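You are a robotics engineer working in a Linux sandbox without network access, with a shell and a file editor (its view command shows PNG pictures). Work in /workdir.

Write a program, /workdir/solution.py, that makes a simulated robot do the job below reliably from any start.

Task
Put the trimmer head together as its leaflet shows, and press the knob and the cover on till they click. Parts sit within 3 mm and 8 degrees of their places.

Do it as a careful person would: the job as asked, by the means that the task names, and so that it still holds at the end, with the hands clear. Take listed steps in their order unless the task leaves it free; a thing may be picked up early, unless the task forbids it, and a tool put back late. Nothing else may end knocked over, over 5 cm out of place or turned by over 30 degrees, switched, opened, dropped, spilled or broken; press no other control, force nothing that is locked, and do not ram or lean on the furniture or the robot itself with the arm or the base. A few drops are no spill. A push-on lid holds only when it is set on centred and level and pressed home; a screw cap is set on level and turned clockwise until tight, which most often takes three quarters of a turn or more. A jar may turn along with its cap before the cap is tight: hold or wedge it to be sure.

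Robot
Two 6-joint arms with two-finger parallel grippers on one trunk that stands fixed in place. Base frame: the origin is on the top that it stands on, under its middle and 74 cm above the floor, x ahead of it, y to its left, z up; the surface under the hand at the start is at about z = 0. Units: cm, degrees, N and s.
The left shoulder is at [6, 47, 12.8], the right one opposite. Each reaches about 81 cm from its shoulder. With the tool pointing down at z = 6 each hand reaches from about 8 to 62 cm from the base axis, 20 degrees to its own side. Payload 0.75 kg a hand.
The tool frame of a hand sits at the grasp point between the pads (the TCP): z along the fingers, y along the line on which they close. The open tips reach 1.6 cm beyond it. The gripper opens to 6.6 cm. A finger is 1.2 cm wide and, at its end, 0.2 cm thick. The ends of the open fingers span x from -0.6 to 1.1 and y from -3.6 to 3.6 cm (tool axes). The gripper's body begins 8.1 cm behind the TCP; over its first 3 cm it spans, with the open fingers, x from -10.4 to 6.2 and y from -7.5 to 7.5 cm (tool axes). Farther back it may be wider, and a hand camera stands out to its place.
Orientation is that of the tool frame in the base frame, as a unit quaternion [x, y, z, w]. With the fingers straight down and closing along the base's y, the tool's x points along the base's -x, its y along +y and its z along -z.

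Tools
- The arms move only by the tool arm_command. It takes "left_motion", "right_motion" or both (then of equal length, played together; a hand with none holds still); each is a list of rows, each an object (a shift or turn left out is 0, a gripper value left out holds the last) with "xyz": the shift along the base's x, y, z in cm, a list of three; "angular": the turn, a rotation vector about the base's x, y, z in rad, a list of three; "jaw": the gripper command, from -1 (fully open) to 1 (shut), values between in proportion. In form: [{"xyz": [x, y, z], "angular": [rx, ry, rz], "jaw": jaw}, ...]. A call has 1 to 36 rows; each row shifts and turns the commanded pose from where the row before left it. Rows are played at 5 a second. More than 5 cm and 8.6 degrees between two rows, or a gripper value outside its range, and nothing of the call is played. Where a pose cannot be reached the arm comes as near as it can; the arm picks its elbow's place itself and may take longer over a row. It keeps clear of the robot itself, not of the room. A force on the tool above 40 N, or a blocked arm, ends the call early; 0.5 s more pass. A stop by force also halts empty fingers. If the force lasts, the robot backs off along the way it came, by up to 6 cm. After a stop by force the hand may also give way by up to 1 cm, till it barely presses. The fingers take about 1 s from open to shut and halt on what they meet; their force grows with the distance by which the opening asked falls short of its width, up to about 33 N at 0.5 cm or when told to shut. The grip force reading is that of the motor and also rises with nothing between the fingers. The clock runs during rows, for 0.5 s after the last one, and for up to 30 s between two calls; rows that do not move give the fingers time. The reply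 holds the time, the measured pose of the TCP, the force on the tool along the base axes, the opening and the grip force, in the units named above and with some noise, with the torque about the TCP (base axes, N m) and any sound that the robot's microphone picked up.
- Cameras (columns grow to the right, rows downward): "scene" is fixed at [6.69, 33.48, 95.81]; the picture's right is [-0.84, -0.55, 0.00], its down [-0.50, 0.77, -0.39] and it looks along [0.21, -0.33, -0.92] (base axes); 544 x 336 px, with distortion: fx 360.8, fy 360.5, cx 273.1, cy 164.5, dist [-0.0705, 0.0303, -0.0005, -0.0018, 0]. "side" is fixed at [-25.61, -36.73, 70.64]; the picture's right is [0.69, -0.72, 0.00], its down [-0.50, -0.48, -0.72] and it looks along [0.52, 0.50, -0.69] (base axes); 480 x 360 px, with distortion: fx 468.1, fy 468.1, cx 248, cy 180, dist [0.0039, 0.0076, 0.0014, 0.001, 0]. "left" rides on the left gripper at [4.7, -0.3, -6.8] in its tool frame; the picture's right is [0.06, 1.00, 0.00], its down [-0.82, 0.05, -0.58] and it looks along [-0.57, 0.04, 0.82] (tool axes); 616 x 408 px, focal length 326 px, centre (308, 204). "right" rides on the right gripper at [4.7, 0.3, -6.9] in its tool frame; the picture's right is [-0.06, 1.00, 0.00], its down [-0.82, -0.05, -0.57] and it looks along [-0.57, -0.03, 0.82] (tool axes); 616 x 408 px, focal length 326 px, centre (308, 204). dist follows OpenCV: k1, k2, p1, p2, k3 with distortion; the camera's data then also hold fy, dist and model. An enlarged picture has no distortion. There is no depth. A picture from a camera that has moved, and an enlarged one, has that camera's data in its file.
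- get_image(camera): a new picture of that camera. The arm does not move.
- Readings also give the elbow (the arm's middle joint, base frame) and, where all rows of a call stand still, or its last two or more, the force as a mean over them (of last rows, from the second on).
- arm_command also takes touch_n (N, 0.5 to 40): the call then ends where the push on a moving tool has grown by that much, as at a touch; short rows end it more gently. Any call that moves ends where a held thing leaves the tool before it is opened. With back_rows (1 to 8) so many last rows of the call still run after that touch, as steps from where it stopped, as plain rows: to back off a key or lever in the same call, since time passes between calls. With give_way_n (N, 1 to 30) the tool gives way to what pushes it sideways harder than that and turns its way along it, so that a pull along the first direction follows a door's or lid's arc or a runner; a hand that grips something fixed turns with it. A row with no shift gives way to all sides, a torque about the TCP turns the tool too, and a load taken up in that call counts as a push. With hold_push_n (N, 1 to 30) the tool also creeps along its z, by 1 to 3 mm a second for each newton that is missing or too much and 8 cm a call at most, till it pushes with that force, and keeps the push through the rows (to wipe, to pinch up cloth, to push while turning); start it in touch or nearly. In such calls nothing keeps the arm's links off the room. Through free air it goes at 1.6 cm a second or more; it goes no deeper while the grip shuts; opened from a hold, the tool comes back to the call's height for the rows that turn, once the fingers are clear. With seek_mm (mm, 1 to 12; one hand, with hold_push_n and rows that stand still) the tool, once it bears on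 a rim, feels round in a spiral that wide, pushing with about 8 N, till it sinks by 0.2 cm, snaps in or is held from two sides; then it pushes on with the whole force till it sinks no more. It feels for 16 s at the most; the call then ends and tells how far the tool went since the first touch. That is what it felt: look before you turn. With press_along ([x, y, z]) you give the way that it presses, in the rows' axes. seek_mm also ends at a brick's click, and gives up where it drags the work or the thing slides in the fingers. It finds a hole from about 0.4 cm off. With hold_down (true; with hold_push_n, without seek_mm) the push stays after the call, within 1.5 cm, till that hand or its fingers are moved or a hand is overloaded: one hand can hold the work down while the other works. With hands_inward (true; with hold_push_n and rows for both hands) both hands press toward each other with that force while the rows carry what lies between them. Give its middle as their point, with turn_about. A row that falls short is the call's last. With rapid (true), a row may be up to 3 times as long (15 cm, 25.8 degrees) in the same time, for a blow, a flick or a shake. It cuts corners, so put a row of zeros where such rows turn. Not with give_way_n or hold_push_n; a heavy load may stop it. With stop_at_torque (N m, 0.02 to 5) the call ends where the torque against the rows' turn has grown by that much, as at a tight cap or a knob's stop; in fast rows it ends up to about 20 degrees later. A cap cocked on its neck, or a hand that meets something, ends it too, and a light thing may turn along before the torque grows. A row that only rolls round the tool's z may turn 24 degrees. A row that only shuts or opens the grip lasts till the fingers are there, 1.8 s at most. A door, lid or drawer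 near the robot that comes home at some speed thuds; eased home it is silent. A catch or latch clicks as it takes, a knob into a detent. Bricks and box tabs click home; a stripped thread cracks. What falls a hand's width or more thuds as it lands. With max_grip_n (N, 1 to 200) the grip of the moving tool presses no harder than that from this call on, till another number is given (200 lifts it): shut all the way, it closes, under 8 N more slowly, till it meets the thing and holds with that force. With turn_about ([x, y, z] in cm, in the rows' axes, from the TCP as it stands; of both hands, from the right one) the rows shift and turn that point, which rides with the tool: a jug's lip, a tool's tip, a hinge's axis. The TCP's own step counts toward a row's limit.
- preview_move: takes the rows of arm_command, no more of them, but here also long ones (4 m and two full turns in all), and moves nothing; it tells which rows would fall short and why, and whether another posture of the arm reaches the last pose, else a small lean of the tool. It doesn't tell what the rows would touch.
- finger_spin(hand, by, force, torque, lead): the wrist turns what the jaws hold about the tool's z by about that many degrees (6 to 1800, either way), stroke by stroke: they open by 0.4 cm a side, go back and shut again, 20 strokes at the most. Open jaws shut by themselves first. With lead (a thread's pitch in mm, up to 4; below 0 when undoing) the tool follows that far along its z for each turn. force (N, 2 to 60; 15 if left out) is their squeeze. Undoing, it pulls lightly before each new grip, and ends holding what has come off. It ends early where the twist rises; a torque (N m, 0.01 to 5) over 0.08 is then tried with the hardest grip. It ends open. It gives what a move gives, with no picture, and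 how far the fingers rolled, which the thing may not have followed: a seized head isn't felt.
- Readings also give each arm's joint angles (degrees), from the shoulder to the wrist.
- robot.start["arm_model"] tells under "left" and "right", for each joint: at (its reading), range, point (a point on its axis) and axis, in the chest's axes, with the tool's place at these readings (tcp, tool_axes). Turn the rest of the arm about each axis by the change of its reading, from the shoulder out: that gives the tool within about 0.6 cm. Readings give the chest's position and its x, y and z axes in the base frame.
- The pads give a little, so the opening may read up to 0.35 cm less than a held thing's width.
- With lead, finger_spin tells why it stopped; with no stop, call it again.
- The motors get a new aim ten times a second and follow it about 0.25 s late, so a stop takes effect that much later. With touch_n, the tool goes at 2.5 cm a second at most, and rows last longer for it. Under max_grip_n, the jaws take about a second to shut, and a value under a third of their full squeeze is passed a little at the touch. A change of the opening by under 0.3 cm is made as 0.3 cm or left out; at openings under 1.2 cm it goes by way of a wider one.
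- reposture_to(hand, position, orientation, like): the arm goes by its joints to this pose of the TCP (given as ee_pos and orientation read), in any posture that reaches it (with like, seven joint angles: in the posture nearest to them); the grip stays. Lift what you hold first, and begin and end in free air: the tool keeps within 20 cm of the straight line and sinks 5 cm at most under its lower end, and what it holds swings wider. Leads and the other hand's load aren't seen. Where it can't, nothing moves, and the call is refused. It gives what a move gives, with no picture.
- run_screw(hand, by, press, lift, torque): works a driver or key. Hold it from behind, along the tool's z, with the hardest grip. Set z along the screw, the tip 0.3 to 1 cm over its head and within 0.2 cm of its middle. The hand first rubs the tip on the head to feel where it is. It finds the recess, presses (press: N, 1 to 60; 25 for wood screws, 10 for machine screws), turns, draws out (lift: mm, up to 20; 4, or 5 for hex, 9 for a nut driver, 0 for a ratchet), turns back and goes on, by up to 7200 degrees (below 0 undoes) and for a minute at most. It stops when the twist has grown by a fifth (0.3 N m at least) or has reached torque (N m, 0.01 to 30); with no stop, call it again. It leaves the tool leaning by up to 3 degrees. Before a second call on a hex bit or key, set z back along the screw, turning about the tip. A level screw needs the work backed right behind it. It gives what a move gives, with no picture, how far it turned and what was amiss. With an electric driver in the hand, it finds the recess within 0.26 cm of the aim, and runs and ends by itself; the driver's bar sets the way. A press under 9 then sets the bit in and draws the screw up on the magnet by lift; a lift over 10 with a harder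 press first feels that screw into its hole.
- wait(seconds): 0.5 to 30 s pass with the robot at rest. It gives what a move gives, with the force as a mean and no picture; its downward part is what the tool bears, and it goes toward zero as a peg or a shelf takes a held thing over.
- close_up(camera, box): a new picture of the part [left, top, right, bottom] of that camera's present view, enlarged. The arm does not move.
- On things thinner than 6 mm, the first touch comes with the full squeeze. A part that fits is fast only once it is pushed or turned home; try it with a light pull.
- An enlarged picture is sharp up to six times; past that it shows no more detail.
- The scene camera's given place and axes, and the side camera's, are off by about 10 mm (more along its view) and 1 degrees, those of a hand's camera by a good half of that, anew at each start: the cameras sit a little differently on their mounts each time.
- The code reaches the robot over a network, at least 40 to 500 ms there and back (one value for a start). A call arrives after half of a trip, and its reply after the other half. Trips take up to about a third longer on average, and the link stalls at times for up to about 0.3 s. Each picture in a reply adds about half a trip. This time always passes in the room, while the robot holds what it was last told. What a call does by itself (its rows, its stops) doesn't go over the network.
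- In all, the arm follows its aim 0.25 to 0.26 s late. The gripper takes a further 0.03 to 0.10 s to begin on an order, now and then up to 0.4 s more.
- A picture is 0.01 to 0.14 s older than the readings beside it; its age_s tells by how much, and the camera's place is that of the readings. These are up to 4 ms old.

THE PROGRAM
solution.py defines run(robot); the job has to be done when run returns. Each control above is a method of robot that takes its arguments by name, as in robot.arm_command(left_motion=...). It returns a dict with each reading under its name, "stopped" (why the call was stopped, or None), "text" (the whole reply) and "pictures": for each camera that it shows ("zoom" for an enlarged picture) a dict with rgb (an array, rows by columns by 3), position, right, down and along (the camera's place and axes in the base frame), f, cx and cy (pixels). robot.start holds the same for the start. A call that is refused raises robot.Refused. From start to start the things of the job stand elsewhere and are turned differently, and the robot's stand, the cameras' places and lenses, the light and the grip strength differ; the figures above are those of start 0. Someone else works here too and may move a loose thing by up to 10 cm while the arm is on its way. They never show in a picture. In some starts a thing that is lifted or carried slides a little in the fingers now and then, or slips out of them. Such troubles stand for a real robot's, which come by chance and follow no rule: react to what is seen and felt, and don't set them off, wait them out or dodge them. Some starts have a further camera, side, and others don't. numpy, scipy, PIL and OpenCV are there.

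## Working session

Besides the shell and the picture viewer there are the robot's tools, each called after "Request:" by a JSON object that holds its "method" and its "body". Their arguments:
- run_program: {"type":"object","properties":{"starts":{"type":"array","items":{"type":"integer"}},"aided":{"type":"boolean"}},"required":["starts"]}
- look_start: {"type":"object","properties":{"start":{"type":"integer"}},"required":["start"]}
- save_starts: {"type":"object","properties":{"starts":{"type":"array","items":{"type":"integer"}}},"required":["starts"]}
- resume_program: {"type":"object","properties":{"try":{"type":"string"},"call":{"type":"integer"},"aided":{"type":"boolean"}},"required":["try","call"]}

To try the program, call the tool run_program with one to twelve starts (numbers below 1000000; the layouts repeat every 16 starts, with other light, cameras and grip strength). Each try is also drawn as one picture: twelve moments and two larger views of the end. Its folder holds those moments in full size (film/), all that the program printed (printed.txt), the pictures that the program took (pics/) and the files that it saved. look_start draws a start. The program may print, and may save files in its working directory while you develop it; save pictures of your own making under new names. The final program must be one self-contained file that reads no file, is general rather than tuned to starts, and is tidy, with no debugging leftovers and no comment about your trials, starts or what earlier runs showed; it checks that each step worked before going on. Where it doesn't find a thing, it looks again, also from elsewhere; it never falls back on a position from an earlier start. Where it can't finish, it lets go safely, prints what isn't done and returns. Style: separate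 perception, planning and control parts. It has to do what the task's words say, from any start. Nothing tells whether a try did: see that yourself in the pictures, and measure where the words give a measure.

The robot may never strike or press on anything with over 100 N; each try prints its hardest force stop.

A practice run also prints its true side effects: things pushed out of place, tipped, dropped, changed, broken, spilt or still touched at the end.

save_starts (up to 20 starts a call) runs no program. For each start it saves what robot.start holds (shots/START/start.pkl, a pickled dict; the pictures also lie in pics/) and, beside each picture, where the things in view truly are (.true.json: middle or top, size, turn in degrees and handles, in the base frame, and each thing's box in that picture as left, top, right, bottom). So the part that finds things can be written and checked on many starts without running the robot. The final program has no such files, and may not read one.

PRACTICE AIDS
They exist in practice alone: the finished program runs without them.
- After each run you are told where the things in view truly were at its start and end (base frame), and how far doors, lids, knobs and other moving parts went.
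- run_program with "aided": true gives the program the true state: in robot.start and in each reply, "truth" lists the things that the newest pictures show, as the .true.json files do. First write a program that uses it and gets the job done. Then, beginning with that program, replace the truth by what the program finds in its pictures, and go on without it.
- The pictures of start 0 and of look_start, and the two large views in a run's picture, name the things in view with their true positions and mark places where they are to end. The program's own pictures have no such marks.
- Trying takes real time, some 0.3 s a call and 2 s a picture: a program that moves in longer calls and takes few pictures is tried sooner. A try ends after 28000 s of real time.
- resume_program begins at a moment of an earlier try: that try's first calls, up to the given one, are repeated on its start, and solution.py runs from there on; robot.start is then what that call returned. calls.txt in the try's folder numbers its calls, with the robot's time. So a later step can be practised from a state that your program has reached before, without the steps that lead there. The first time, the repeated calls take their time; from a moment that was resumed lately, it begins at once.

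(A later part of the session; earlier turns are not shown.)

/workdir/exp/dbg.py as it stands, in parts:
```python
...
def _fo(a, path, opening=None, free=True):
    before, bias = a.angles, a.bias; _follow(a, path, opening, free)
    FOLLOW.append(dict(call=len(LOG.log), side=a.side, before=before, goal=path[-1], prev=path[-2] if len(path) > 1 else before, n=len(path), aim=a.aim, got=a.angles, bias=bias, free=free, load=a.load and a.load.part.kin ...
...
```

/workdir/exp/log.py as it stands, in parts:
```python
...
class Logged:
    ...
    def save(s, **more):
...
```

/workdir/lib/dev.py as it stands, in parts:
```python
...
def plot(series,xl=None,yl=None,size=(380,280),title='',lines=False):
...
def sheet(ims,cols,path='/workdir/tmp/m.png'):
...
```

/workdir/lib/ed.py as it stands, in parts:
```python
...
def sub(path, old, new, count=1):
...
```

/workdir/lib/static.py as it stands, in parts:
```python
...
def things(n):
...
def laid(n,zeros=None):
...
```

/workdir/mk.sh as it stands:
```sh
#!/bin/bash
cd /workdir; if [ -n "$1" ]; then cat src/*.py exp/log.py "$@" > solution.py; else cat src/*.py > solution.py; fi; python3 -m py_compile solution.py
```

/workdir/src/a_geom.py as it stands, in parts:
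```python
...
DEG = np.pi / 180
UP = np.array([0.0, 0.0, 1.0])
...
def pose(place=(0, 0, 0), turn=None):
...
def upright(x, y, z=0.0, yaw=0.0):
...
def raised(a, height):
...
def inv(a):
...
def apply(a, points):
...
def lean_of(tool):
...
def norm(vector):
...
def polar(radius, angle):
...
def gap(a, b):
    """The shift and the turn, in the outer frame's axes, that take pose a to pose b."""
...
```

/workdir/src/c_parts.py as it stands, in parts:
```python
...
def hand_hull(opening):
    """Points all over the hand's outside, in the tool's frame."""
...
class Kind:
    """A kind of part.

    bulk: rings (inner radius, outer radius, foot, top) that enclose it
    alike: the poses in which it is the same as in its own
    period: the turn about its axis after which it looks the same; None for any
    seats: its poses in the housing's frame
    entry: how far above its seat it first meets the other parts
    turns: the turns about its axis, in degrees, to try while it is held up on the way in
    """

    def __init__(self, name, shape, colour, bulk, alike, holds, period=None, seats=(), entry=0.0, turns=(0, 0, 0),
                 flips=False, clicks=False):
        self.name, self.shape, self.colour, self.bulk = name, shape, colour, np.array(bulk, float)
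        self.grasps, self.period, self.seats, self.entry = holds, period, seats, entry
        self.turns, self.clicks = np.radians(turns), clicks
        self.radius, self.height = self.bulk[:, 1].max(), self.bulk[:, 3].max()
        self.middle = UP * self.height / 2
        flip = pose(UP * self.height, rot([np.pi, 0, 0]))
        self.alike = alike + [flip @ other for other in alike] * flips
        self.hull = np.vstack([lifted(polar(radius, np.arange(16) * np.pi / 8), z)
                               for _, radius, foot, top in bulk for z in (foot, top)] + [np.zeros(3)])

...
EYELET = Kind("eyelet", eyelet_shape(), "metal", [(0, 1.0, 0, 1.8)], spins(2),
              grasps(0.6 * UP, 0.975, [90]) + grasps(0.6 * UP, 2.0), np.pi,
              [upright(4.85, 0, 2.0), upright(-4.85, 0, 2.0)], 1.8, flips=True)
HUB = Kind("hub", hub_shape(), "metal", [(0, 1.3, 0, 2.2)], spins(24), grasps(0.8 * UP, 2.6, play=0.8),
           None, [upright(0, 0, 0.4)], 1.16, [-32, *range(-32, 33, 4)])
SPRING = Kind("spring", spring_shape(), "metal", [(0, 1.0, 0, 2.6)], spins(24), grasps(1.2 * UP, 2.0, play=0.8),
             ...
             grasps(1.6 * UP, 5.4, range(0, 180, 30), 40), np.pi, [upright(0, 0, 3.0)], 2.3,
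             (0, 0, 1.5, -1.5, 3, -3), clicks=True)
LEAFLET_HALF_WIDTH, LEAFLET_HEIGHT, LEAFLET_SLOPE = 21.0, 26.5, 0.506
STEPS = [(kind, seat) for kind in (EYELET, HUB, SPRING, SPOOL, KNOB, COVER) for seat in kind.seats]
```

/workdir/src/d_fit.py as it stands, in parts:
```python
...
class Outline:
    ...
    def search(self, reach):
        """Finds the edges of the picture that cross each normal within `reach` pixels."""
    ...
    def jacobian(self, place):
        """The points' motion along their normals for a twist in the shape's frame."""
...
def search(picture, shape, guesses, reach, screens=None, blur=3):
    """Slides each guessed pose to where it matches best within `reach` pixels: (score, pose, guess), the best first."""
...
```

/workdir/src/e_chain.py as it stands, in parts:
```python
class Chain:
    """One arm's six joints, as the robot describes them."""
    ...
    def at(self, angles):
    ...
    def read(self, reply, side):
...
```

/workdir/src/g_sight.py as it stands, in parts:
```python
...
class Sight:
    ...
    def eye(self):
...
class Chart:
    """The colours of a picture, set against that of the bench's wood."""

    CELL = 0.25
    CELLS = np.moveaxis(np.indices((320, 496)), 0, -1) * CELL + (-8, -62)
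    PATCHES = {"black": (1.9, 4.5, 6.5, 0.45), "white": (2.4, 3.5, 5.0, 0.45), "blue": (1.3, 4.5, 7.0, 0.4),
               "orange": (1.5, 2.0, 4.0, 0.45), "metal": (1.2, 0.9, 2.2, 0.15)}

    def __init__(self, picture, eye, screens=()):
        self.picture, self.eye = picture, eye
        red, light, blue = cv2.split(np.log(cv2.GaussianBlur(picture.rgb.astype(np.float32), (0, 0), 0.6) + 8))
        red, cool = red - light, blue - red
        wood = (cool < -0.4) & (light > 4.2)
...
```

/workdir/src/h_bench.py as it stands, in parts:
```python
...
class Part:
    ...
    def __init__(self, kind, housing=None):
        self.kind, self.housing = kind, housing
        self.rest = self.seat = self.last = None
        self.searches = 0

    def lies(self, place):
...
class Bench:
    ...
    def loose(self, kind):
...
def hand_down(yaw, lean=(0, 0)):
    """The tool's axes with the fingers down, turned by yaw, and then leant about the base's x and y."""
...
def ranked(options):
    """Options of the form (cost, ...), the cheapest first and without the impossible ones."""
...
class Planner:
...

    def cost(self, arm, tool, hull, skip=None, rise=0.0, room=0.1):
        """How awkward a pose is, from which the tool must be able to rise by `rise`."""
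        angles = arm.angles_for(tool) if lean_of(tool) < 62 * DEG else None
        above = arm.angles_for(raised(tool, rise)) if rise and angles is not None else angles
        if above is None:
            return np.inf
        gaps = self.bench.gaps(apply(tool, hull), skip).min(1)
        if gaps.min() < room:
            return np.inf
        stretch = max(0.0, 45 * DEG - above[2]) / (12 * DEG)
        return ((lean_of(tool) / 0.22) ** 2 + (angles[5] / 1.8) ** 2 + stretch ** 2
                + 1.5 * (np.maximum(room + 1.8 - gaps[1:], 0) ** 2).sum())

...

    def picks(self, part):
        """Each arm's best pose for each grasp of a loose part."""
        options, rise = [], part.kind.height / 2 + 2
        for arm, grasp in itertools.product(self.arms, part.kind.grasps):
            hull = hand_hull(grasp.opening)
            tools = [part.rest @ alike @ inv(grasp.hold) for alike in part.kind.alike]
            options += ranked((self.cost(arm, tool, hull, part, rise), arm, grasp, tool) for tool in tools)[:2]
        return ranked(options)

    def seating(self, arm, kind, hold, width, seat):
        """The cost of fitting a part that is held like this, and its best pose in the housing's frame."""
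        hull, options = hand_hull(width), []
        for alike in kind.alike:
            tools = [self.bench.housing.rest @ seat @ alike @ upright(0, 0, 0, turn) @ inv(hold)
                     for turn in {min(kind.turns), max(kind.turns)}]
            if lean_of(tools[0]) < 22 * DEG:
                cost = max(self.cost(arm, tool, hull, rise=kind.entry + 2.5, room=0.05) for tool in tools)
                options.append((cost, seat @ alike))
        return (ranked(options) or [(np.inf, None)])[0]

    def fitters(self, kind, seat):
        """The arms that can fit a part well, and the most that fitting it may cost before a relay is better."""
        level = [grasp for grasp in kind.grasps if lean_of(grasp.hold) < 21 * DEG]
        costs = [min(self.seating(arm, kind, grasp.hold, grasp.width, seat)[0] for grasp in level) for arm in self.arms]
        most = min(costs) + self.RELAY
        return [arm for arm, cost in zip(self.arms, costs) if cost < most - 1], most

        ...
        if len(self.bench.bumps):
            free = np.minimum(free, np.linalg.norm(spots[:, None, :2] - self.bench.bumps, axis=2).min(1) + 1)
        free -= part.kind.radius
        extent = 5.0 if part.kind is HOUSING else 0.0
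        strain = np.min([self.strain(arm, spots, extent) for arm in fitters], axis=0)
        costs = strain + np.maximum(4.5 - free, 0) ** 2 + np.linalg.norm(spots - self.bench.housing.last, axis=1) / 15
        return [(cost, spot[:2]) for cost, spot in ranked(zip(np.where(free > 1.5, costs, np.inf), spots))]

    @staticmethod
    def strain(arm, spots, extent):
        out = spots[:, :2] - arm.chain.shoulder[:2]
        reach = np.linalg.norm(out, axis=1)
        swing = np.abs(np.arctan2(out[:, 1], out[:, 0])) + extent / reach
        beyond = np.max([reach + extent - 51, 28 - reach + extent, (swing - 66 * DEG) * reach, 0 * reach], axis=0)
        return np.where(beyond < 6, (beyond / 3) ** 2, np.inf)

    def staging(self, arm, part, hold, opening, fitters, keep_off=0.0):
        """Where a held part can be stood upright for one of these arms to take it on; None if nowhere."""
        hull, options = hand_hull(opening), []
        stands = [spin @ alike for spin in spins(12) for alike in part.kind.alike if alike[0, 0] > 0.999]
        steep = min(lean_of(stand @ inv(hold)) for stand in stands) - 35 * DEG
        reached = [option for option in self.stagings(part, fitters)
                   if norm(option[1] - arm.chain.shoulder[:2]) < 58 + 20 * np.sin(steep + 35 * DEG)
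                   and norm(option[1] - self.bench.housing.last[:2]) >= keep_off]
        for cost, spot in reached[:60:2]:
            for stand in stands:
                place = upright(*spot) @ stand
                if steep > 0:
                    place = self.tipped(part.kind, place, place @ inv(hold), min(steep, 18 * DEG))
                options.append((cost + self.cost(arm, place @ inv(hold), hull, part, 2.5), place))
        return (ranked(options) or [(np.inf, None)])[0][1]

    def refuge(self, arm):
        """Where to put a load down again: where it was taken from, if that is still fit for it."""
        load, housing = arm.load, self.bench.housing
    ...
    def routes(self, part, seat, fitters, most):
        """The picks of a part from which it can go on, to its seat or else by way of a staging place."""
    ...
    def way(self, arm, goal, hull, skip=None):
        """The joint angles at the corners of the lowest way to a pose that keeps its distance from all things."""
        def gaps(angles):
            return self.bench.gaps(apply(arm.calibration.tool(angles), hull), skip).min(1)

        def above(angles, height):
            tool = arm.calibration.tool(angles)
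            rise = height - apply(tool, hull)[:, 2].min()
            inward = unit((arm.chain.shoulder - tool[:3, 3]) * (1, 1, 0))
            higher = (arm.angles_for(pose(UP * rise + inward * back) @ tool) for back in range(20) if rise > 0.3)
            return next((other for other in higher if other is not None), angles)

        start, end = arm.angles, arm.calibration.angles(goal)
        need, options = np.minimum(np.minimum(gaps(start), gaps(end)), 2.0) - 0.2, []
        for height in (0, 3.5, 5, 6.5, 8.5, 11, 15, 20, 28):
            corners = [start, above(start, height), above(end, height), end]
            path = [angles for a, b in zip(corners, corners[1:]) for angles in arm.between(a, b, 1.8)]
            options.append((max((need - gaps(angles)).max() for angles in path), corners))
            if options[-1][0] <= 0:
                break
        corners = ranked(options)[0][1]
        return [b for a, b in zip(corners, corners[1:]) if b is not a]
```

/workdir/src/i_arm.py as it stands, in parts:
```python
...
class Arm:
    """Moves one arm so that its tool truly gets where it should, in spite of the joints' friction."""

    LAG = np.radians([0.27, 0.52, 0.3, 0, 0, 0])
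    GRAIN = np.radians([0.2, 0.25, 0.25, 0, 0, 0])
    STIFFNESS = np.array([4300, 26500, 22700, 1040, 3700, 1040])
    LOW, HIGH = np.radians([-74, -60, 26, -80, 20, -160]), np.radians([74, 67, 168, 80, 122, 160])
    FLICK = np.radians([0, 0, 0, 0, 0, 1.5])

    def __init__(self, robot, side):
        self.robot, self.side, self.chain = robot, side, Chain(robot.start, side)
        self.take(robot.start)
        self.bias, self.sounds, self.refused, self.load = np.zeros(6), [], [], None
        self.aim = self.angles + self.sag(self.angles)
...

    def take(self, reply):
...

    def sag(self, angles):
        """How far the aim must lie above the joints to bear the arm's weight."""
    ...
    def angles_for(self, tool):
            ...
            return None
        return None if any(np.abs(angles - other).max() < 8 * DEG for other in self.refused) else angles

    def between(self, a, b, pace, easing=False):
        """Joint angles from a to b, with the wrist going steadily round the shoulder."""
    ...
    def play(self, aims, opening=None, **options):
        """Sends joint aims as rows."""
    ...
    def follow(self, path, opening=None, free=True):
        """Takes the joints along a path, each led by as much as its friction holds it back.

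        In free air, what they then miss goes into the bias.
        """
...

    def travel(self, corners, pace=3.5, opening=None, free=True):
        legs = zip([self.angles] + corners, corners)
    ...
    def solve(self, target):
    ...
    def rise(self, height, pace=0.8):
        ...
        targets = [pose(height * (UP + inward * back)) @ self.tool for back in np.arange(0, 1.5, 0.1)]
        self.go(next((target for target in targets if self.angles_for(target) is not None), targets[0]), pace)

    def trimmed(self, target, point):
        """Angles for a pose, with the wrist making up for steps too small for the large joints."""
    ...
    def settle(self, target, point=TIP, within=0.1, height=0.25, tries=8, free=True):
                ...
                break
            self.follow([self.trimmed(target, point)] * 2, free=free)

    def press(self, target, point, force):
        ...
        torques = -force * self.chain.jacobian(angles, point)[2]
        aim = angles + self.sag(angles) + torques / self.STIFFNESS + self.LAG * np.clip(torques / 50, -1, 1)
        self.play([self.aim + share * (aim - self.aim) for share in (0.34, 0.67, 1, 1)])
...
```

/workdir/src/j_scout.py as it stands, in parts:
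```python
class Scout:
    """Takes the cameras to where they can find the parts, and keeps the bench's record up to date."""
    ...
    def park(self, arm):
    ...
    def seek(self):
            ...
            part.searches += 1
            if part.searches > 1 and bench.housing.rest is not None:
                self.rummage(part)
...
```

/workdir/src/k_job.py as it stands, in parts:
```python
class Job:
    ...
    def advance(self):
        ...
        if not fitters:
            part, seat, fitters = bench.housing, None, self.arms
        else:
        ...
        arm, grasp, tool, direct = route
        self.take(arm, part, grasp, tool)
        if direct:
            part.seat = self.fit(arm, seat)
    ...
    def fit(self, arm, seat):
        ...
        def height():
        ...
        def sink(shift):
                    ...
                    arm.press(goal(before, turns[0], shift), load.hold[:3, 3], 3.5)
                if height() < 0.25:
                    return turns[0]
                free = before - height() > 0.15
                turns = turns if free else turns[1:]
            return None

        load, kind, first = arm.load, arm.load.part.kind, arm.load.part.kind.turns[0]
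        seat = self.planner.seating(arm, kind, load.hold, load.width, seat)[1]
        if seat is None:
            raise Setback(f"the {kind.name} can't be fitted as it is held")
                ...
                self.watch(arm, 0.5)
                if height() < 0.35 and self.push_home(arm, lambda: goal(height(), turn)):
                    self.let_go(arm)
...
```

```bash
cd /workdir && cat > tmp/fol2.py <<'EOF'
exec(open('/workdir/lib/dev.py').read())
F=pickle.load(open('tmp/F.pkl','rb'))
start=pickle.load(open('shots/0/start.pkl','rb'))
for run in sorted({f['run'] for f in F}):
  for side in ('left','right'):
    G=[f for f in F if f['run']==run and f['side']==side and f['free'] and f['n']>2]
    if len(G)<25: continue
    ch=Chain(start,side); A=[];b=[];E=[]
    for f in G:
        way=np.sign(f['goal']-f['prev']); big=np.abs(f['goal']-f['before'])>1.5*DEG
        Ji=np.linalg.inv(ch.jacobian(f['aim'])); q=f['got']
        r1=30.6*np.sin(q[1]+.195)+30*np.sin(q[1]+q[2]); r2=np.sin(q[1]+q[2])
        for j in range(3):
            if not big[j]: continue
            row=np.zeros(12); row[:3]=Ji[j,:3]/DEG; row[3+j]=-way[j]; row[6+j]=1
            if j==1: row[9]=r1/50; row[10]=-way[j]*(r1-45)/50
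            if j==2: row[11]=r2
            A.append(row); b.append((f['got']-f['aim'])[j]/DEG); E.append((j,(f['got']-f['goal'])[j]/DEG))
    A=np.array(A);b=np.array(b);E=np.array(E)
    x=np.linalg.solve(A.T@A+np.eye(12)*0.02,A.T@b); r=b-A@x
    print(run,side[0],len(G),'off',x[:3].round(2),'lag',x[3:6].round(2),'c',x[6:9].round(2),x[9:].round(2),'rms',[round(float(r[E[:,0]==j].std()),2) for j in range(3)],'now',[round(float(np.sqrt((E[E[:,0]==j,1]**2).mean())),2) for j in range(3)])
EOF
python3 tmp/fol2.py
```

```text
_start1 l 85 off [ 0.18 -0.03 -0.12] lag [0.14 0.6  0.27] c [-0.1  -0.38  0.06] [1.54 0.64 0.52] rms [0.24, 0.18, 0.26] now [0.2, 0.31, 0.33]
_start1 r 46 off [-0.06  0.06 -0.11] lag [0.32 0.6  0.38] c [-0.07 -0.31  0.35] [1.51 0.64 0.25] rms [0.16, 0.14, 0.29] now [0.2, 0.35, 0.41]
_start3 l 58 off [ 0.16 -0.05  0.07] lag [-0.02  0.88  0.69] c [-0.16 -1.43  1.15] [2.35 0.71 0.04] rms [0.14, 0.16, 0.28] now [0.27, 0.34, 0.3]
_start3 r 219 off [ 1.04 -0.18 -0.37] lag [0.19 0.69 0.21] c [ 1.04 -2.65  0.84] [3.05 1.12 0.77] rms [0.26, 0.59, 1.2] now [0.32, 0.76, 1.03]
_start6 l 84 off [ 0.1  -0.15 -0.14] lag [0.19 0.64 0.29] c [ 0.03 -0.42  0.21] [1.59 0.65 0.16] rms [0.11, 0.12, 0.2] now [0.2, 0.26, 0.26]
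_start6 r 27 off [-0.28  0.03  0.15] lag [0.27 0.66 0.26] c [-0.12  0.1  -1.19] [1.37 1.02 1.88] rms [0.16, 0.13, 0.26] now [0.22, 0.43, 0.38]
_start9 l 97 off [-0.05 -0.03 -0.2 ] lag [0.24 0.66 0.37] c [ 0.09 -0.29  0.39] [ 1.59  0.69 -0.08] rms [0.15, 0.12, 0.2] now [0.12, 0.27, 0.31]
_start9 r 94 off [ 0.08  0.   -0.17] lag [0.12 0.56 0.41] c [ 0.04 -0.37  0.66] [1.41 0.68 0.24] rms [0.24, 0.24, 0.39] now [0.32, 0.29, 0.32]
start10 l 64 off [ 0.13  0.1  -0.23] lag [0.26 0.57 0.33] c [ 0.08 -0.23  0.4 ] [ 1.37  0.83 -0.09] rms [0.14, 0.16, 0.22] now [0.23, 0.33, 0.33]
start10 r 29 off [ 0.05 -0.09 -0.09] lag [0.24 0.45 0.35] c [-0.   -0.19  0.11] [1.47 0.49 0.39] rms [0.15, 0.22, 0.18] now [0.2, 0.34, 0.49]
start11 l 76 off [ 0.04 -0.02 -0.13] lag [0.28 0.54 0.39] c [-0.08 -0.37  0.58] [1.62 0.63 0.14] rms [0.15, 0.15, 0.22] now [0.17, 0.33, 0.29]
start11 r 40 off [-0.18  0.    0.01] lag [0.2  0.54 0.32] c [-0.23 -0.19 -0.7 ] [1.59 0.5  1.06] rms [0.15, 0.1, 0.27] now [0.4, 0.33, 0.34]
start12 l 47 off [ 0.09 -0.02 -0.1 ] lag [0.24 0.63 0.3 ] c [-0.22 -0.14  0.08] [1.5  0.88 0.54] rms [0.26, 0.17, 0.24] now [0.24, 0.34, 0.28]
start12 r 77 off [-0.15  0.04  0.07] lag [0.15 0.57 0.25] c [ 0.18 -0.27 -4.03] [1.77 1.3  5.95] rms [0.27, 0.48, 0.83] now [0.37, 0.67, 0.73]
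start13 l 76 off [ 0.09  0.01 -0.11] lag [0.29 0.57 0.3 ] c [-0.05 -0.14 -0.12] [1.43 0.71 0.57] rms [0.13, 0.14, 0.15] now [0.15, 0.23, 0.18]
start14 l 60 off [-0.02 -0.11 -0.05] lag [0.24 0.58 0.28] c [-0.07 -0.26  0.11] [1.49 0.68 0.43] rms [0.11, 0.15, 0.24] now [0.21, 0.39, 0.32]
start14 r 36 off [-0.3  -0.02 -0.17] lag [0.26 0.64 0.24] c [-0.37 -0.11 -0.23] [1.6  0.66 0.45] rms [0.13, 0.11, 0.25] now [0.28, 0.39, 0.39]
start15 r 73 off [ 0.12  0.13 -0.13] lag [0.23 0.58 0.42] c [-0.11 -0.59 -1.41] [1.65 0.53 2.23] rms [0.16, 0.14, 0.21] now [0.29, 0.35, 0.22]
```

```bash
cd /workdir && cat > tmp/fol3.py <<'EOF'
exec(open('/workdir/lib/dev.py').read())
F=pickle.load(open('tmp/F.pkl','rb'))
start=pickle.load(open('shots/0/start.pkl','rb'))
ims=[]
for run,side in (('_start3','right'),('start12','right'),('_start9','right'),('_start1','left')):
    G=[f for f in F if f['run']==run and f['side']==side and f['free']]
    ch=Chain(start,side); c=np.array([f['call'] for f in G])
    def pred(f):
        q=f['got']; r1=30.6*np.sin(q[1]+.195)+30*np.sin(q[1]+q[2]); way=np.sign(f['goal']-f['prev'])
        return q+np.radians([0,.3-.031*r1,-.55,0,0,0])+way*np.radians([.25,max(.013*r1,.25),.32,0,0,0])
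    G=[f for f in G if f['n']>4]; c=np.array([f['call'] for f in G])
    D=np.array([apply(ch.at(pred(f)),ch.wrist)-apply(ch.at(f['aim']),ch.wrist) for f in G])
    R=np.array([gap(ch.at(f['aim']),ch.at(pred(f)))[3:]/DEG for f in G])
    ims.append(plot([(c,D[:,k]) for k in range(3)],yl=(-1.5,1.5),title=run+' wrist offset xyz',size=(420,260)))
    ims.append(plot([(c,R[:,k]) for k in range(3)],yl=(-3,3),title=run+' turn offset',size=(420,260)))
    ims.append(plot([(c,np.array([f['bias'][k] for f in G])/DEG) for k in range(6)],yl=(-1.6,1.6),title='bias',size=(420,260)))
sheet(ims,3)
EOF
python3 tmp/fol3.py
```

```text
(no output)
```

View /workdir/tmp/m.png

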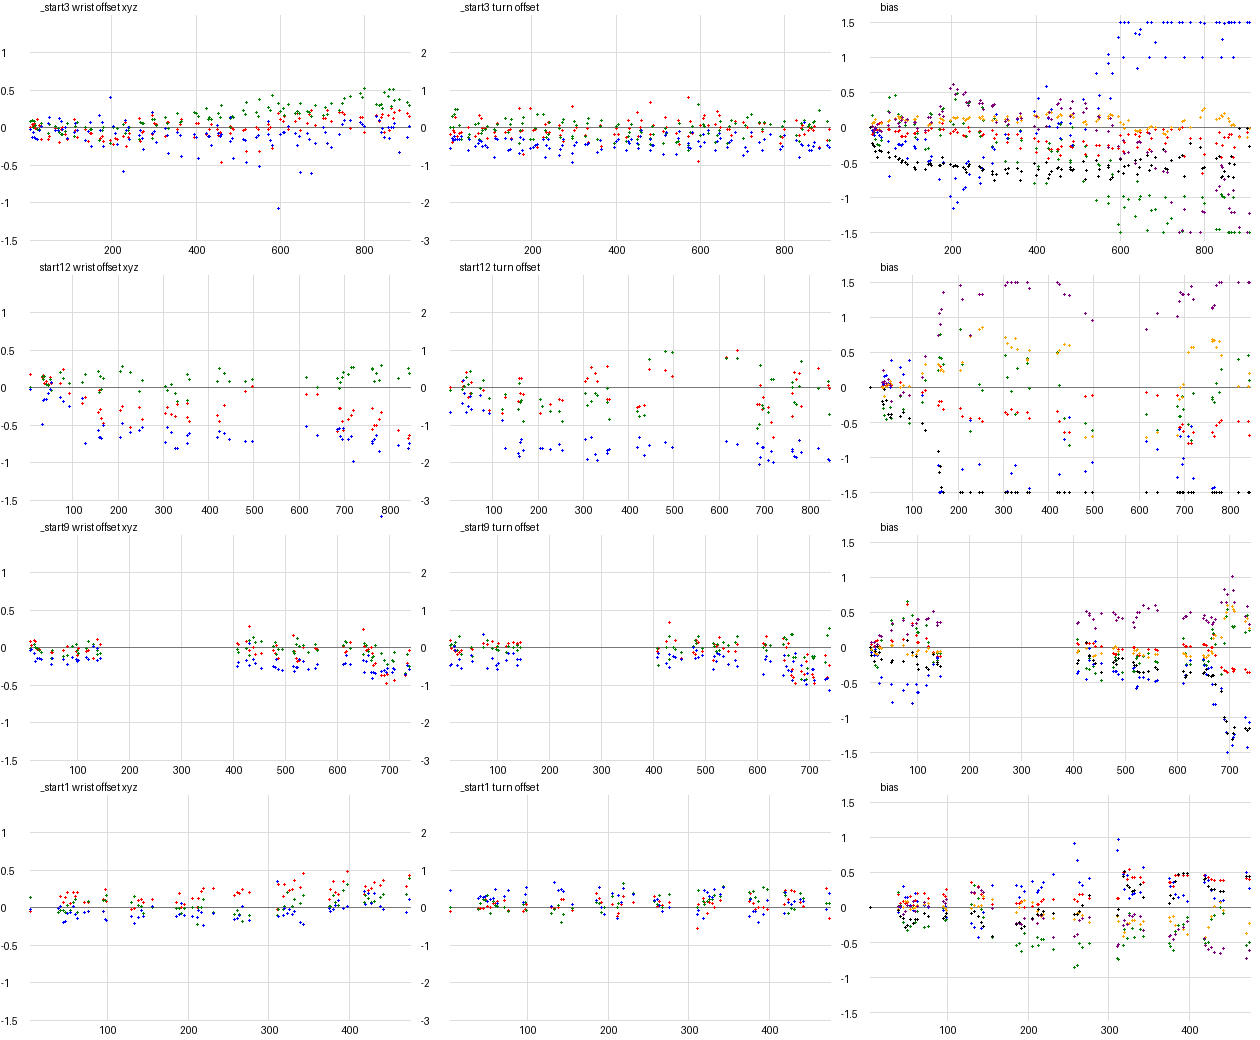

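```bash
cd /workdir && cp -r src tmp/src_bak4 && python3 - <<'EOF'
import sys; sys.path.insert(0,'lib')
from ed import *
f='src/i_arm.py'
sub(f,'''    LAG = np.radians([0.27, 0.52, 0.3, 0, 0, 0])
''','')
sub(f,'''    LOW, HIGH = np.radians([-74, -60, 26, -80, 20, -160]), np.radians([74, 67, 168, 80, 122, 160])
''','''    LOW, HIGH = np.radians([-75, -41, 22, -82, 18, -164]), np.radians([75, 69, 168, 82, 124, 164])
    MARGIN = np.radians([1.5, 2, 8, 2, 2, 4])
''')
sub(f,'self.bias, self.sounds, self.refused, self.load = np.zeros(6), [], [], None','self.sounds, self.refused, self.load = [], [], None')
between(f,'    def sag(self, angles):','        return None if any(np.abs(angles - other)','''    @staticmethod
    def lever(angles):
        """How far the wrist is from the shoulder, seen from above."""
        return 30.6 * np.sin(angles[1] + 0.195) + 30 * np.sin(angles[1] + angles[2])

    def sag(self, angles):
        """How far the aim must lie above the joints to bear the arm's weight."""
        return np.radians([0, 0.3 - 0.031 * self.lever(angles), -0.55, 0, 0, 0])

    def lag(self, angles):
        """How far the aim must lead the joints to overcome their friction."""
        return np.radians([0.25, max(0.013 * self.lever(angles), 0.3), 0.32, 0, 0, 0])

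    def angles_for(self, tool, margin=1.0):
        """The joint angles for a pose, if it lies within the arm's range by a margin."""
        angles, spare = self.calibration.angles(tool), margin * self.MARGIN
        if angles is None or (angles < self.LOW + spare).any() or (angles > self.HIGH - spare).any():
            return None
''')
between(f,'        In free air, what they then miss goes into the bias.','    def travel(','''        Rows are steps, so the robot's aim is known only by reckoning; in free air, what the joints miss corrects it.
        """
        steps = np.diff([self.angles, *path], axis=0)
        ways = np.sign(steps) * (np.abs(steps).sum(0) > self.GRAIN)
        aims = [angles + self.sag(angles) + self.lag(angles) * way for angles, way in zip(path, ways)]
        self.play(aims + [aims[-1] + self.FLICK, aims[-1]], opening)
        if free:
            telling = np.r_[np.abs(ways[-1, :3]), 1, 1, 1]
            self.aim = self.aim - 0.35 * telling * np.clip(path[-1] - self.angles, -2.5 * DEG, 2.5 * DEG)

''')
sub(f,'self.follow([self.trimmed(target, point)] * 2, free=free)','self.follow([self.trimmed(target, point)], free=free)')
sub(f,'self.LAG * np.clip(torques','self.lag(angles) * np.clip(torques')
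sub(f,'if self.angles_for(target) is not None), targets[0])','if self.angles_for(target, 0) is not None), targets[0])')
f='src/h_bench.py'
sub(f,'''rise=0.0, room=0.1):
        """How awkward a pose is, from which the tool must be able to rise by `rise`."""
        angles = arm.angles_for(tool) if lean_of(tool) < 62 * DEG else None
        above = arm.angles_for(raised(tool, rise)) if''','''rise=0.0, room=0.1, margin=1.0):
        """How awkward a pose is, from which the tool must be able to rise by `rise`."""
        angles = arm.angles_for(tool, margin) if lean_of(tool) < 62 * DEG else None
        above = arm.angles_for(raised(tool, rise), margin) if''')
between(f,'    def picks(self, part):','    def fitters(','''    def picks(self, part):
        """Each arm's best poses for each grasp of a loose part."""
        options, rise, skip = [], part.kind.height / 2 + 2, None if part is self.bench.housing else part
        for arm, grasp in itertools.product(self.arms, part.kind.grasps):
            hull, worn = hand_hull(grasp.opening), 1.5 * part.tried.count((arm, grasp))
            tools = [part.rest @ alike @ inv(grasp.hold) for alike in part.kind.alike]
            options += ranked((self.cost(arm, tool, hull, skip, rise) + worn, arm, grasp, tool) for tool in tools)[:2]
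        return ranked(options)

    def seating(self, arm, kind, hold, width, seat, held=False):
        """The cost of fitting a part that is held like this, and its best pose in the housing's frame.

        A hold that is only planned must leave a margin for how it will turn out.
        """
        hull, options = hand_hull(width), []
        lean, room, margin = (45 * DEG, -0.25, 0.0) if held else (kind.lean + DEG, 0.05, 1.0)
        for alike in kind.alike:
            tools = [self.bench.housing.rest @ seat @ alike @ upright(0, 0, 0, turn) @ inv(hold)
                     for turn in {min(kind.turns), max(kind.turns)}]
            if lean_of(tools[0]) < lean:
                cost = max(self.cost(arm, tool, hull, None, kind.entry + 2.5, room, margin) for tool in tools)
                options.append((cost, seat @ alike))
        return (ranked(options) or [(np.inf, None)])[0]

''')
sub(f,'if lean_of(grasp.hold) < 21 * DEG]','if lean_of(grasp.hold) < kind.lean + DEG]')
sub(f,"        self.searches = 0\n","        self.searches, self.tried = 0, []\n")
sub(f,'higher = (arm.angles_for(pose(UP * rise + inward * back) @ tool) for','higher = (arm.angles_for(pose(UP * rise + inward * back) @ tool, 0.5) for')
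sub(f,"start, end = arm.angles, arm.calibration.angles(goal)","start, end = arm.angles, arm.solve(goal)")
f='src/c_parts.py'
sub(f,'''    turns: the turns about its axis, in degrees, to try while it is held up on the way in
''','''    turns: the turns about its axis, in degrees, to try while it is held up on the way in
    lean: by how many degrees the tool may lean while it is fitted
''')
sub(f,'''entry=0.0, turns=(0, 0, 0),
                 flips=False, clicks=False):''','''entry=0.0, turns=(0, 0),
                 lean=20, flips=False, clicks=False):''')
sub(f,'self.turns, self.clicks = np.radians(turns), clicks','self.turns, self.lean, self.clicks = np.radians(turns), lean * DEG, clicks')
sub(f,'1.8, flips=True)','1.8, lean=30, flips=True)')
sub(f,'[-32, *range(-32, 33, 4)]','range(-32, 33, 4)')
sub(f,'(0, 0, 1.5, -1.5, 3, -3)','(0, 1.5, -1.5, 3, -3)')
f='src/k_job.py'
sub(f,'part, seat, fitters = bench.housing, None, self.arms','part, seat, fitters, most = bench.housing, None, self.arms, 0')
sub(f,'''        self.take(arm, part, grasp, tool)
''','''        part.tried.append((arm, grasp))
        self.take(arm, part, grasp, tool)
''')
sub(f,'''                if height() < 0.25:
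                    return turns[0]
                free = before - height() > 0.15
                turns = turns if free else turns[1:]
''','''                moved = before - height() > 0.15
                if height() < (0.2 if moved or free else home):
                    return turns[0]
                turns, free = turns if moved or free else turns[1:], moved
''')
sub(f,'''        seat = self.planner.seating(arm, kind, load.hold, load.width, seat)[1]
''','''        home, seat = min(0.5, kind.entry / 2), self.planner.seating(arm, kind, load.hold, load.width, seat, held=True)[1]
''')
sub(f,'if height() < 0.35 and self.push_home','if height() < home + 0.1 and self.push_home')
sub('src/j_scout.py','if part.searches > 1 and bench.housing.rest is not None:','if part.searches > 1 and part.last is not None and bench.housing.rest is not None:')
sub('src/g_sight.py','np.indices((320, 496)), 0, -1) * CELL + (-8, -62)','np.indices((320, 456)), 0, -1) * CELL + (-8, -57)')
sub('exp/dbg.py','before, bias = a.angles, a.bias;','before, bias = a.angles, 0;')
EOF
cat > tmp/plan.py <<'EOF'
exec(open('/workdir/lib/static.py').read())
for n in map(int,sys.argv[1:] or range(16)):
    s=laid(n); b,p=s.bench,s.planner; out=[]
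    for kind,seat in STEPS:
        fit,most=p.fitters(kind,seat)
        if not fit: out.append(f'{kind.name}:NONE'); continue
        part=min(b.loose(kind),key=lambda part:min(norm(part.last-a.chain.shoulder) for a in fit))
        r=next(p.routes(part,seat,fit,most),None)
        out.append(f"{kind.name[:3]}:{''.join(a.side[0] for a in fit)}{most-7:.1f}"+(' noroute' if r is None else f"/{r[0].side[0]}{lean_of(r[1].hold)/DEG:.0f}{'' if r[3] else ' RELAY'}"))
        part.rest,part.seat=None,seat
    print(n,' | '.join(out),flush=True)
EOF
python3 tmp/plan.py 0 1 2 3 4 5 6 7 & python3 tmp/plan.py 8 9 10 11 12 13 14 15; wait
```

```text
0 eye:r4.6/l0 RELAY | eye:lr4.8/l0 | hub:lr3.3/l0 | spr:lr3.3/l0 | spo:lr2.3/l0 | kno:lr3.4/r0 | cov:lr3.9/r10
8 eye:lr4.8/l0 | eye:lr4.6/l0 | hub:lr3.3/l0 | spr:lr3.3/r0 | spo:lr2.3/l0 | kno:lr3.4/r0 | cov:lr3.9/r0
1 eye:lr4.9/l20 | eye:l6.9/l20 | hub:lr3.5/l0 RELAY | spr:lr4.0/l20 | spo:lr3.0/l20 | kno:lr4.0/r10 | cov:lr4.5/r10
9 eye:lr4.4/r10 RELAY | eye:r7.4/l0 RELAY | hub:lr5.5/r10 | spr:lr4.1/r10 | spo:lr3.0/l20 | kno:lr4.0/r10 | cov:lr4.6/r20
2 eye:l4.9/l0 | eye:lr4.9/l0 | hub:l3.3/l20 | spr:lr3.3/l0 | spo:l2.3/l0 | kno:l3.4/r20 RELAY | cov:l3.9/l10
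10 eye:lr4.9/l0 | eye:l4.8/l0 | hub:lr3.3/l0 | spr:lr3.3/l10 | spo:lr2.3/l0 | kno:lr3.4/r20 | cov:lr3.9/r20
3 eye:lr4.5/r0 | eye:lr5.2/r20 | hub:lr3.7/l20 | spr:lr3.3/l20 | spo:lr2.4/l20 | kno:lr3.4/r0 | cov:lr3.9/r0
11 eye:lr4.7/l0 | eye:l4.7/l0 | hub:lr3.4/l0 | spr:lr3.3/l10 | spo:lr2.3/l0 | kno:lr3.4/r10 | cov:lr3.8/r10
4 eye:lr4.4/l20 | eye:lr4.4/l10 | hub:lr3.7/r0 | spr:lr3.3/l0 | spo:lr2.4/l0 | kno:lr3.4/r0 | cov:lr3.9/r0
12 eye:lr4.7/l0 | eye:l4.7/r0 RELAY | hub:lr3.5/l0 | spr:lr3.3/r10 | spo:lr2.3/l0 | kno:lr3.4/r20 | cov:lr3.9/r10
5 eye:lr4.8 noroute | eye:lr4.8/l0 | hub:lr3.3/l10 | spr:lr3.3/l0 | spo:lr2.3/l0 | kno:lr3.4/r30 RELAY | cov:lr3.9/r0
13 eye:l4.5/l0 | eye:l4.4/l0 | hub:l3.9/l10 | spr:l3.3/l0 | spo:l2.3/l0 | kno:l3.4/l0 | cov:l4.0/l20
6 eye:lr4.6/l10 | eye:lr4.6/l0 | hub:l3.6/r30 RELAY | spr:l3.3/l20 | spo:l2.3/l0 | kno:l3.4/l0 | cov:l3.9/r0 RELAY
14 eye:lr4.4/l0 | eye:lr4.4/r10 | hub:lr3.6/l0 | spr:lr3.3/l0 | spo:lr2.4/l0 | kno:lr3.4/l0 | cov:lr3.9/r0
7 eye:l5.0/l0 | eye:l5.0/l10 | hub:l3.2/l0 | spr:l3.3/l0 | spo:l2.3/l0 | kno:l3.4/l0 | cov:l3.9/r0 RELAY
15 eyelet:NONE | eye:lr4.4/r0 | hub:r4.3/l10 RELAY | spr:lr4.1/l20 | spo:lr3.0/r20 | kno:lr4.0/l30 RELAY | cov:lr4.7/r20
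```

```bash
cd /workdir && cat > tmp/p5.py <<'EOF'
exec(open('/workdir/lib/static.py').read())
s=laid(5); b,p=s.bench,s.planner
print([(t['name'],t['centre'],t['yaw']) for t in things(5)])
part=[q for q in b.loose(EYELET) if q.last[0]<10][0]; arm=s.arms[0]
for g in EYELET.grasps:
    for al in EYELET.alike[:2]:
        tool=part.rest@al@inv(g.hold); ang=arm.calibration.angles(tool)
        if ang is None or abs(ang[0])>78*DEG: continue
        gaps=b.gaps(apply(tool,hand_hull(g.opening)),part).min(1)
        print(g.width,round(lean_of(tool)/DEG),(ang/DEG).round(0),gaps[:5].round(1),round(p.cost(arm,tool,hand_hull(g.opening),part,2.9),1))
EOF
python3 tmp/p5.py; python3 - <<'EOF'
from PIL import Image
import glob
ims=[Image.open(f) for f in sorted(glob.glob('/workdir/shots/5/pics/*.png')) if 'scene' in f or 'side' in f]
ims=[i.resize((i.width*2,i.height*2),Image.BICUBIC) for i in ims]
o=Image.new('RGB',(max(i.width for i in ims),sum(i.height for i in ims)));y=0
for i in ims: o.paste(i,(0,y));y+=i.height
o.save('/workdir/tmp/m.png')
EOF
```

```text
[('trimmer head housing', [24.9, -1.3, 1.9], -89.0), ('line eyelet', [7.3, 33.9, 0.9], -162.0), ('line eyelet', [20.6, 29.6, 0.9], 68.0), ('drive hub', [14.8, 12.7, 1.1], -58.0), ('bump spring', [22.6, 10.1, 1.3], -134.0), ('wound spool', [31.2, 19.5, 2.2], -58.0), ('bump knob', [8.6, -3.6, 1.4], -91.0), ('spool cover', [28.1, -16.3, 1.3], 67.0), ('trimmer head leaflet', [52.6, 9.1, 13.3], -95.0)]
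0.975 50 [  78.   14.  133.    4.   82. -177.] [ 0.5 25.4 10.1  2.3 50.1] inf
0.975 40 [ 78.   8. 137.   4.  75.   3.] [ 0.5 26.  12.5  2.2 52.5] inf
0.975 50 [ 77.  16. 132.   4.  82.   3.] [-0.7 25.   9.7  2.3 49.6] inf
2.0 50 [  26.    2.  155.   35.   68. -163.] [ 0.5 19.7 25.4 -1.  65.6] inf
2.0 40 [  32.   -9.  158.   33.   63. -154.] [ 0.5 23.4 24.3 -1.3 65. ] inf
2.0 30 [  41.  -18.  160.   30.   59. -141.] [ 0.5 26.9 23.2 -1.3 64.4] inf
2.0 20 [  54.  -26.  161.   24.   54. -124.] [ 0.6 28.2 22.1 -1.4 63.8] inf
2.0 10 [  69.  -30.  161.   13.   50. -101.] [ 0.6 29.6 21.  -1.3 63.2] inf
2.0 10 [ 66. -29. 161.  13.  50.  76.] [ 0.6 25.7 21.4 -1.4 63.4] inf
2.0 20 [ 51. -24. 161.  24.  53.  53.] [ 0.6 23.7 22.4 -1.3 64. ] inf
2.0 30 [ 39. -16. 159.  30.  58.  37.] [ 0.6 21.8 23.5 -1.3 64.6] inf
2.0 40 [ 31.  -7. 157.  33.  63.  24.] [ 0.5 19.4 24.6 -1.3 65.2] inf
2.0 50 [ 25.   4. 155.  34.  67.  16.] [-0.7 17.5 25.7 -0.9 65.7] inf
```

View /workdir/tmp/m.png

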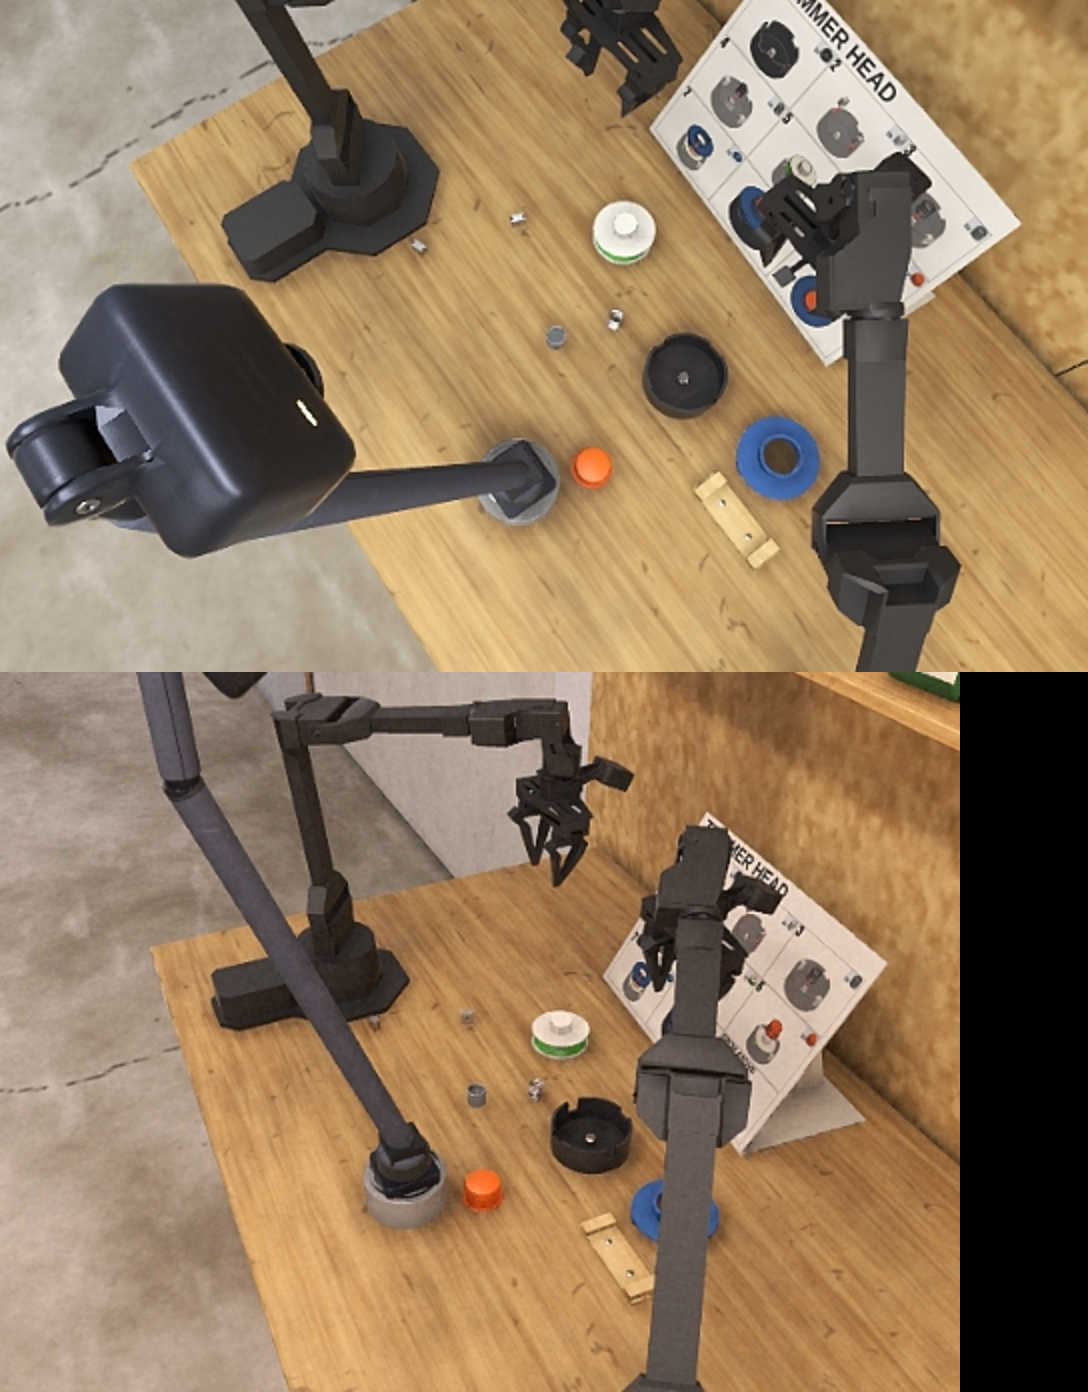

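```bash
cd /workdir && cat > exp/prev.py <<'EOF'


def run(robot):
    scout = Scout(robot); arm = scout.arms[0]; rng = np.random.default_rng(0); out = []
    scout.park(scout.arms[1])
    sh = arm.chain.shoulder
    arm.travel([arm.solve(pose(np.r_[sh[:2] + polar(27, -45 * DEG), 12], hand_down(-45 * DEG)))])
    print(robot.start['arm_model']['left']['range'])
    while len(out) < 500:
        bearing, radius = rng.uniform(-105, -20) * DEG, rng.uniform(11, 21)
        lean = polar(rng.uniform(0, 50) * DEG, rng.uniform(0, 2 * np.pi))
        tool = pose(np.r_[sh[:2] + polar(radius, bearing), 2.3], hand_down(rng.uniform(-np.pi, np.pi), lean))
        q = arm.angles_for(tool, 0)
        if q is None: continue
        rows, at = [], arm.aim
        for a in arm.between(arm.aim, q, 3.0):
            s = gap(arm.chain.at(at), arm.chain.at(a)); at = a
            rows.append({"xyz": s[:3].tolist(), "angular": s[3:].tolist()})
        if len(rows) > 36: continue
        try: text = robot.preview_move(left_motion=rows)['text']
        except robot.Refused as e: text = 'REFUSED ' + str(e)
        out.append((q, len(rows), text, arm.between(arm.aim, q, 3.0)))
        if len(out) < 8: print((q / DEG).round(), text[-400:])
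    pickle.dump(out, open('prev.pkl', 'wb'))
EOF
./mk.sh exp/prev.py
```

```text
(no output)
```

Request:
{"method": "run_program", "body": {"starts": [5], "aided": true}}

```text
start 5: the program ran to its end; ended at 195 s after 502 calls; force stops 0; side effects: none; picture: runs/028_start5/film.png
truly, at the start (base frame, cm): trimmer head housing middle [24.9, -1.3, 1.9], turned -89.0 degrees; line eyelet middle [7.3, 33.9, 0.9], turned -162.0 degrees; line eyelet middle [20.6, 29.6, 0.9], turned 68.0 degrees; drive hub middle [14.8, 12.7, 1.1], turned -58.0 degrees; bump spring middle [22.6, 10.1, 1.3], turned -134.0 degrees; wound spool middle [31.2, 19.5, 2.2], turned -58.0 degrees; bump knob middle [8.6, -3.6, 1.4], turned -91.0 degrees; spool cover middle [28.1, -16.3, 1.3], turned 67.0 degrees; trimmer head leaflet middle [52.6, 9.1, 13.3], turned -95.0 degrees
truly, at the end (base frame, cm): trimmer head housing middle [24.9, -1.3, 1.9], turned -89.0 degrees; line eyelet middle [7.3, 33.9, 0.9], turned -162.0 degrees; line eyelet middle [20.6, 29.6, 0.9], turned 68.0 degrees; drive hub middle [14.8, 12.7, 1.1], turned -58.0 degrees; bump spring middle [22.6, 10.1, 1.3], turned -134.0 degrees; wound spool middle [31.2, 19.5, 2.2], turned -58.0 degrees; bump knob middle [8.6, -3.6, 1.4], turned -91.0 degrees; spool cover middle [28.1, -16.3, 1.3], turned 67.0 degrees; trimmer head leaflet middle [52.6, 9.1, 13.3], turned -95.0 degrees
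[[-175.0, 175.0], [-104.0, 70.0], [0.0, 0.0], [2.0, 178.0], [-175.0, 175.0], [-105.0, 126.0], [-175.0, 175.0]]
[-17. -20. 165.  52.  49. 100.] left hand would fall short: row 10, 11, 12, 13, 14 (row 10: the arm would meet the robot's body; short by 0.6 cm and 9.0 degrees; no clear posture reaches the last pose from here; it does with the tool turned by [13.0, 23.0, -14.0] degrees about the base axes)
[ 59.   3. 146. -13.  73. 150.] left hand would fall short: row 15, 16, 17, 18, 19, 20, 21 (row 15: the arm would meet the robot's body; short by 0.8 cm and 6.0 degrees; no clear posture reaches the last pose from here)
[ 63. -11. 152.  36.  50.   9.] every row is in reach
[ 53. -29. 161.  -6.  44.  66.] left hand would fall short: row 8, 9 (row 8: the arm would meet the robot's body; short by 1.7 cm and 6.0 degrees; no clear posture reaches the last pose from here)
[ 22. -13. 155.  28.  59. -36.] every row is in reach
[ 54.   7. 139. -11.  76.   1.] every row is in reach
[  55.   -2.  150.   31.   65. -129.] left hand would fall short: row 17, 18 (row 17: the arm would meet the robot's body; short by 0.6 cm and 4.0 degrees; no clear posture reaches the last pose from here; it does with the tool turned by [11.0, 5.0, -9.0] degrees about the base axes)
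```

```bash
cd /workdir && cat > tmp/prev.py <<'EOF'
exec(open('/workdir/lib/static.py').read())
import collections
s=laid(5); arm=s.arms[0]; ch=arm.chain
D=pickle.load(open('runs/028_start5/prev.pkl','rb'))
print(collections.Counter(re.sub(r'[\d.,\[\]-]+','',t)[:90] for _,_,t,_ in D).most_common(6))
# samples: last good and first bad rows
good,bad=[],[]
for q,n,t,path in D:
    m=re.search(r'\(row (\d+): the arm would meet',t)
    if 'every row' in t: good+=path[-4:]
    elif m:
        k=int(m.group(1))-1; bad.append(path[k]); good+=path[max(k-3,0):k]
print(len(good),len(bad))
pickle.dump((good,bad),open('tmp/gb.pkl','wb'))
def feats(q):
    T=ch.at(q); P=apply(T,hand_hull(6.6))-ch.shoulder*(1,1,0)
    r=np.hypot(P[:,0],P[:,1])
    return [q[2]/DEG,r[P[:,2]<10].min(),r[P[:,2]<18].min(),norm(apply(T,(0,0,-9))[:2]-ch.shoulder[:2]),norm(T[:2,3]-ch.shoulder[:2]),apply(T,(0,0,-9))[2],q[0]/DEG,q[1]/DEG]
G=np.array([feats(q) for q in good]);B=np.array([feats(q) for q in bad])
nm=['elbow','r<10','r<18','body r','tcp r','body z','waist','shoulder']
sheet([plot([(B[:,i],B[:,j]),(G[:,i],G[:,j]),(B[:,i],B[:,j])][1:] ,title=f'{nm[j]} vs {nm[i]} (green bad)',size=(420,330)) for i,j in[(0,1),(0,2),(0,3),(3,5),(4,3),(6,3)]],3)
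EOF
python3 tmp/prev.py
```

```text
[('every row is in reach', 220), ("left hand would fall short: row  (row : the arm would meet the robot's body; short by  cm ", 64), ("left hand would fall short: row   (row : the arm would meet the robot's body; short by  cm", 60), ("left hand would fall short: row    (row : the arm would meet the robot's body; short by  c", 49), ("left hand would fall short: row     (row : the arm would meet the robot's body; short by  ", 37), ("left hand would fall short: row      (row : the arm would meet the robot's body; short by ", 33)]
1720 280
```

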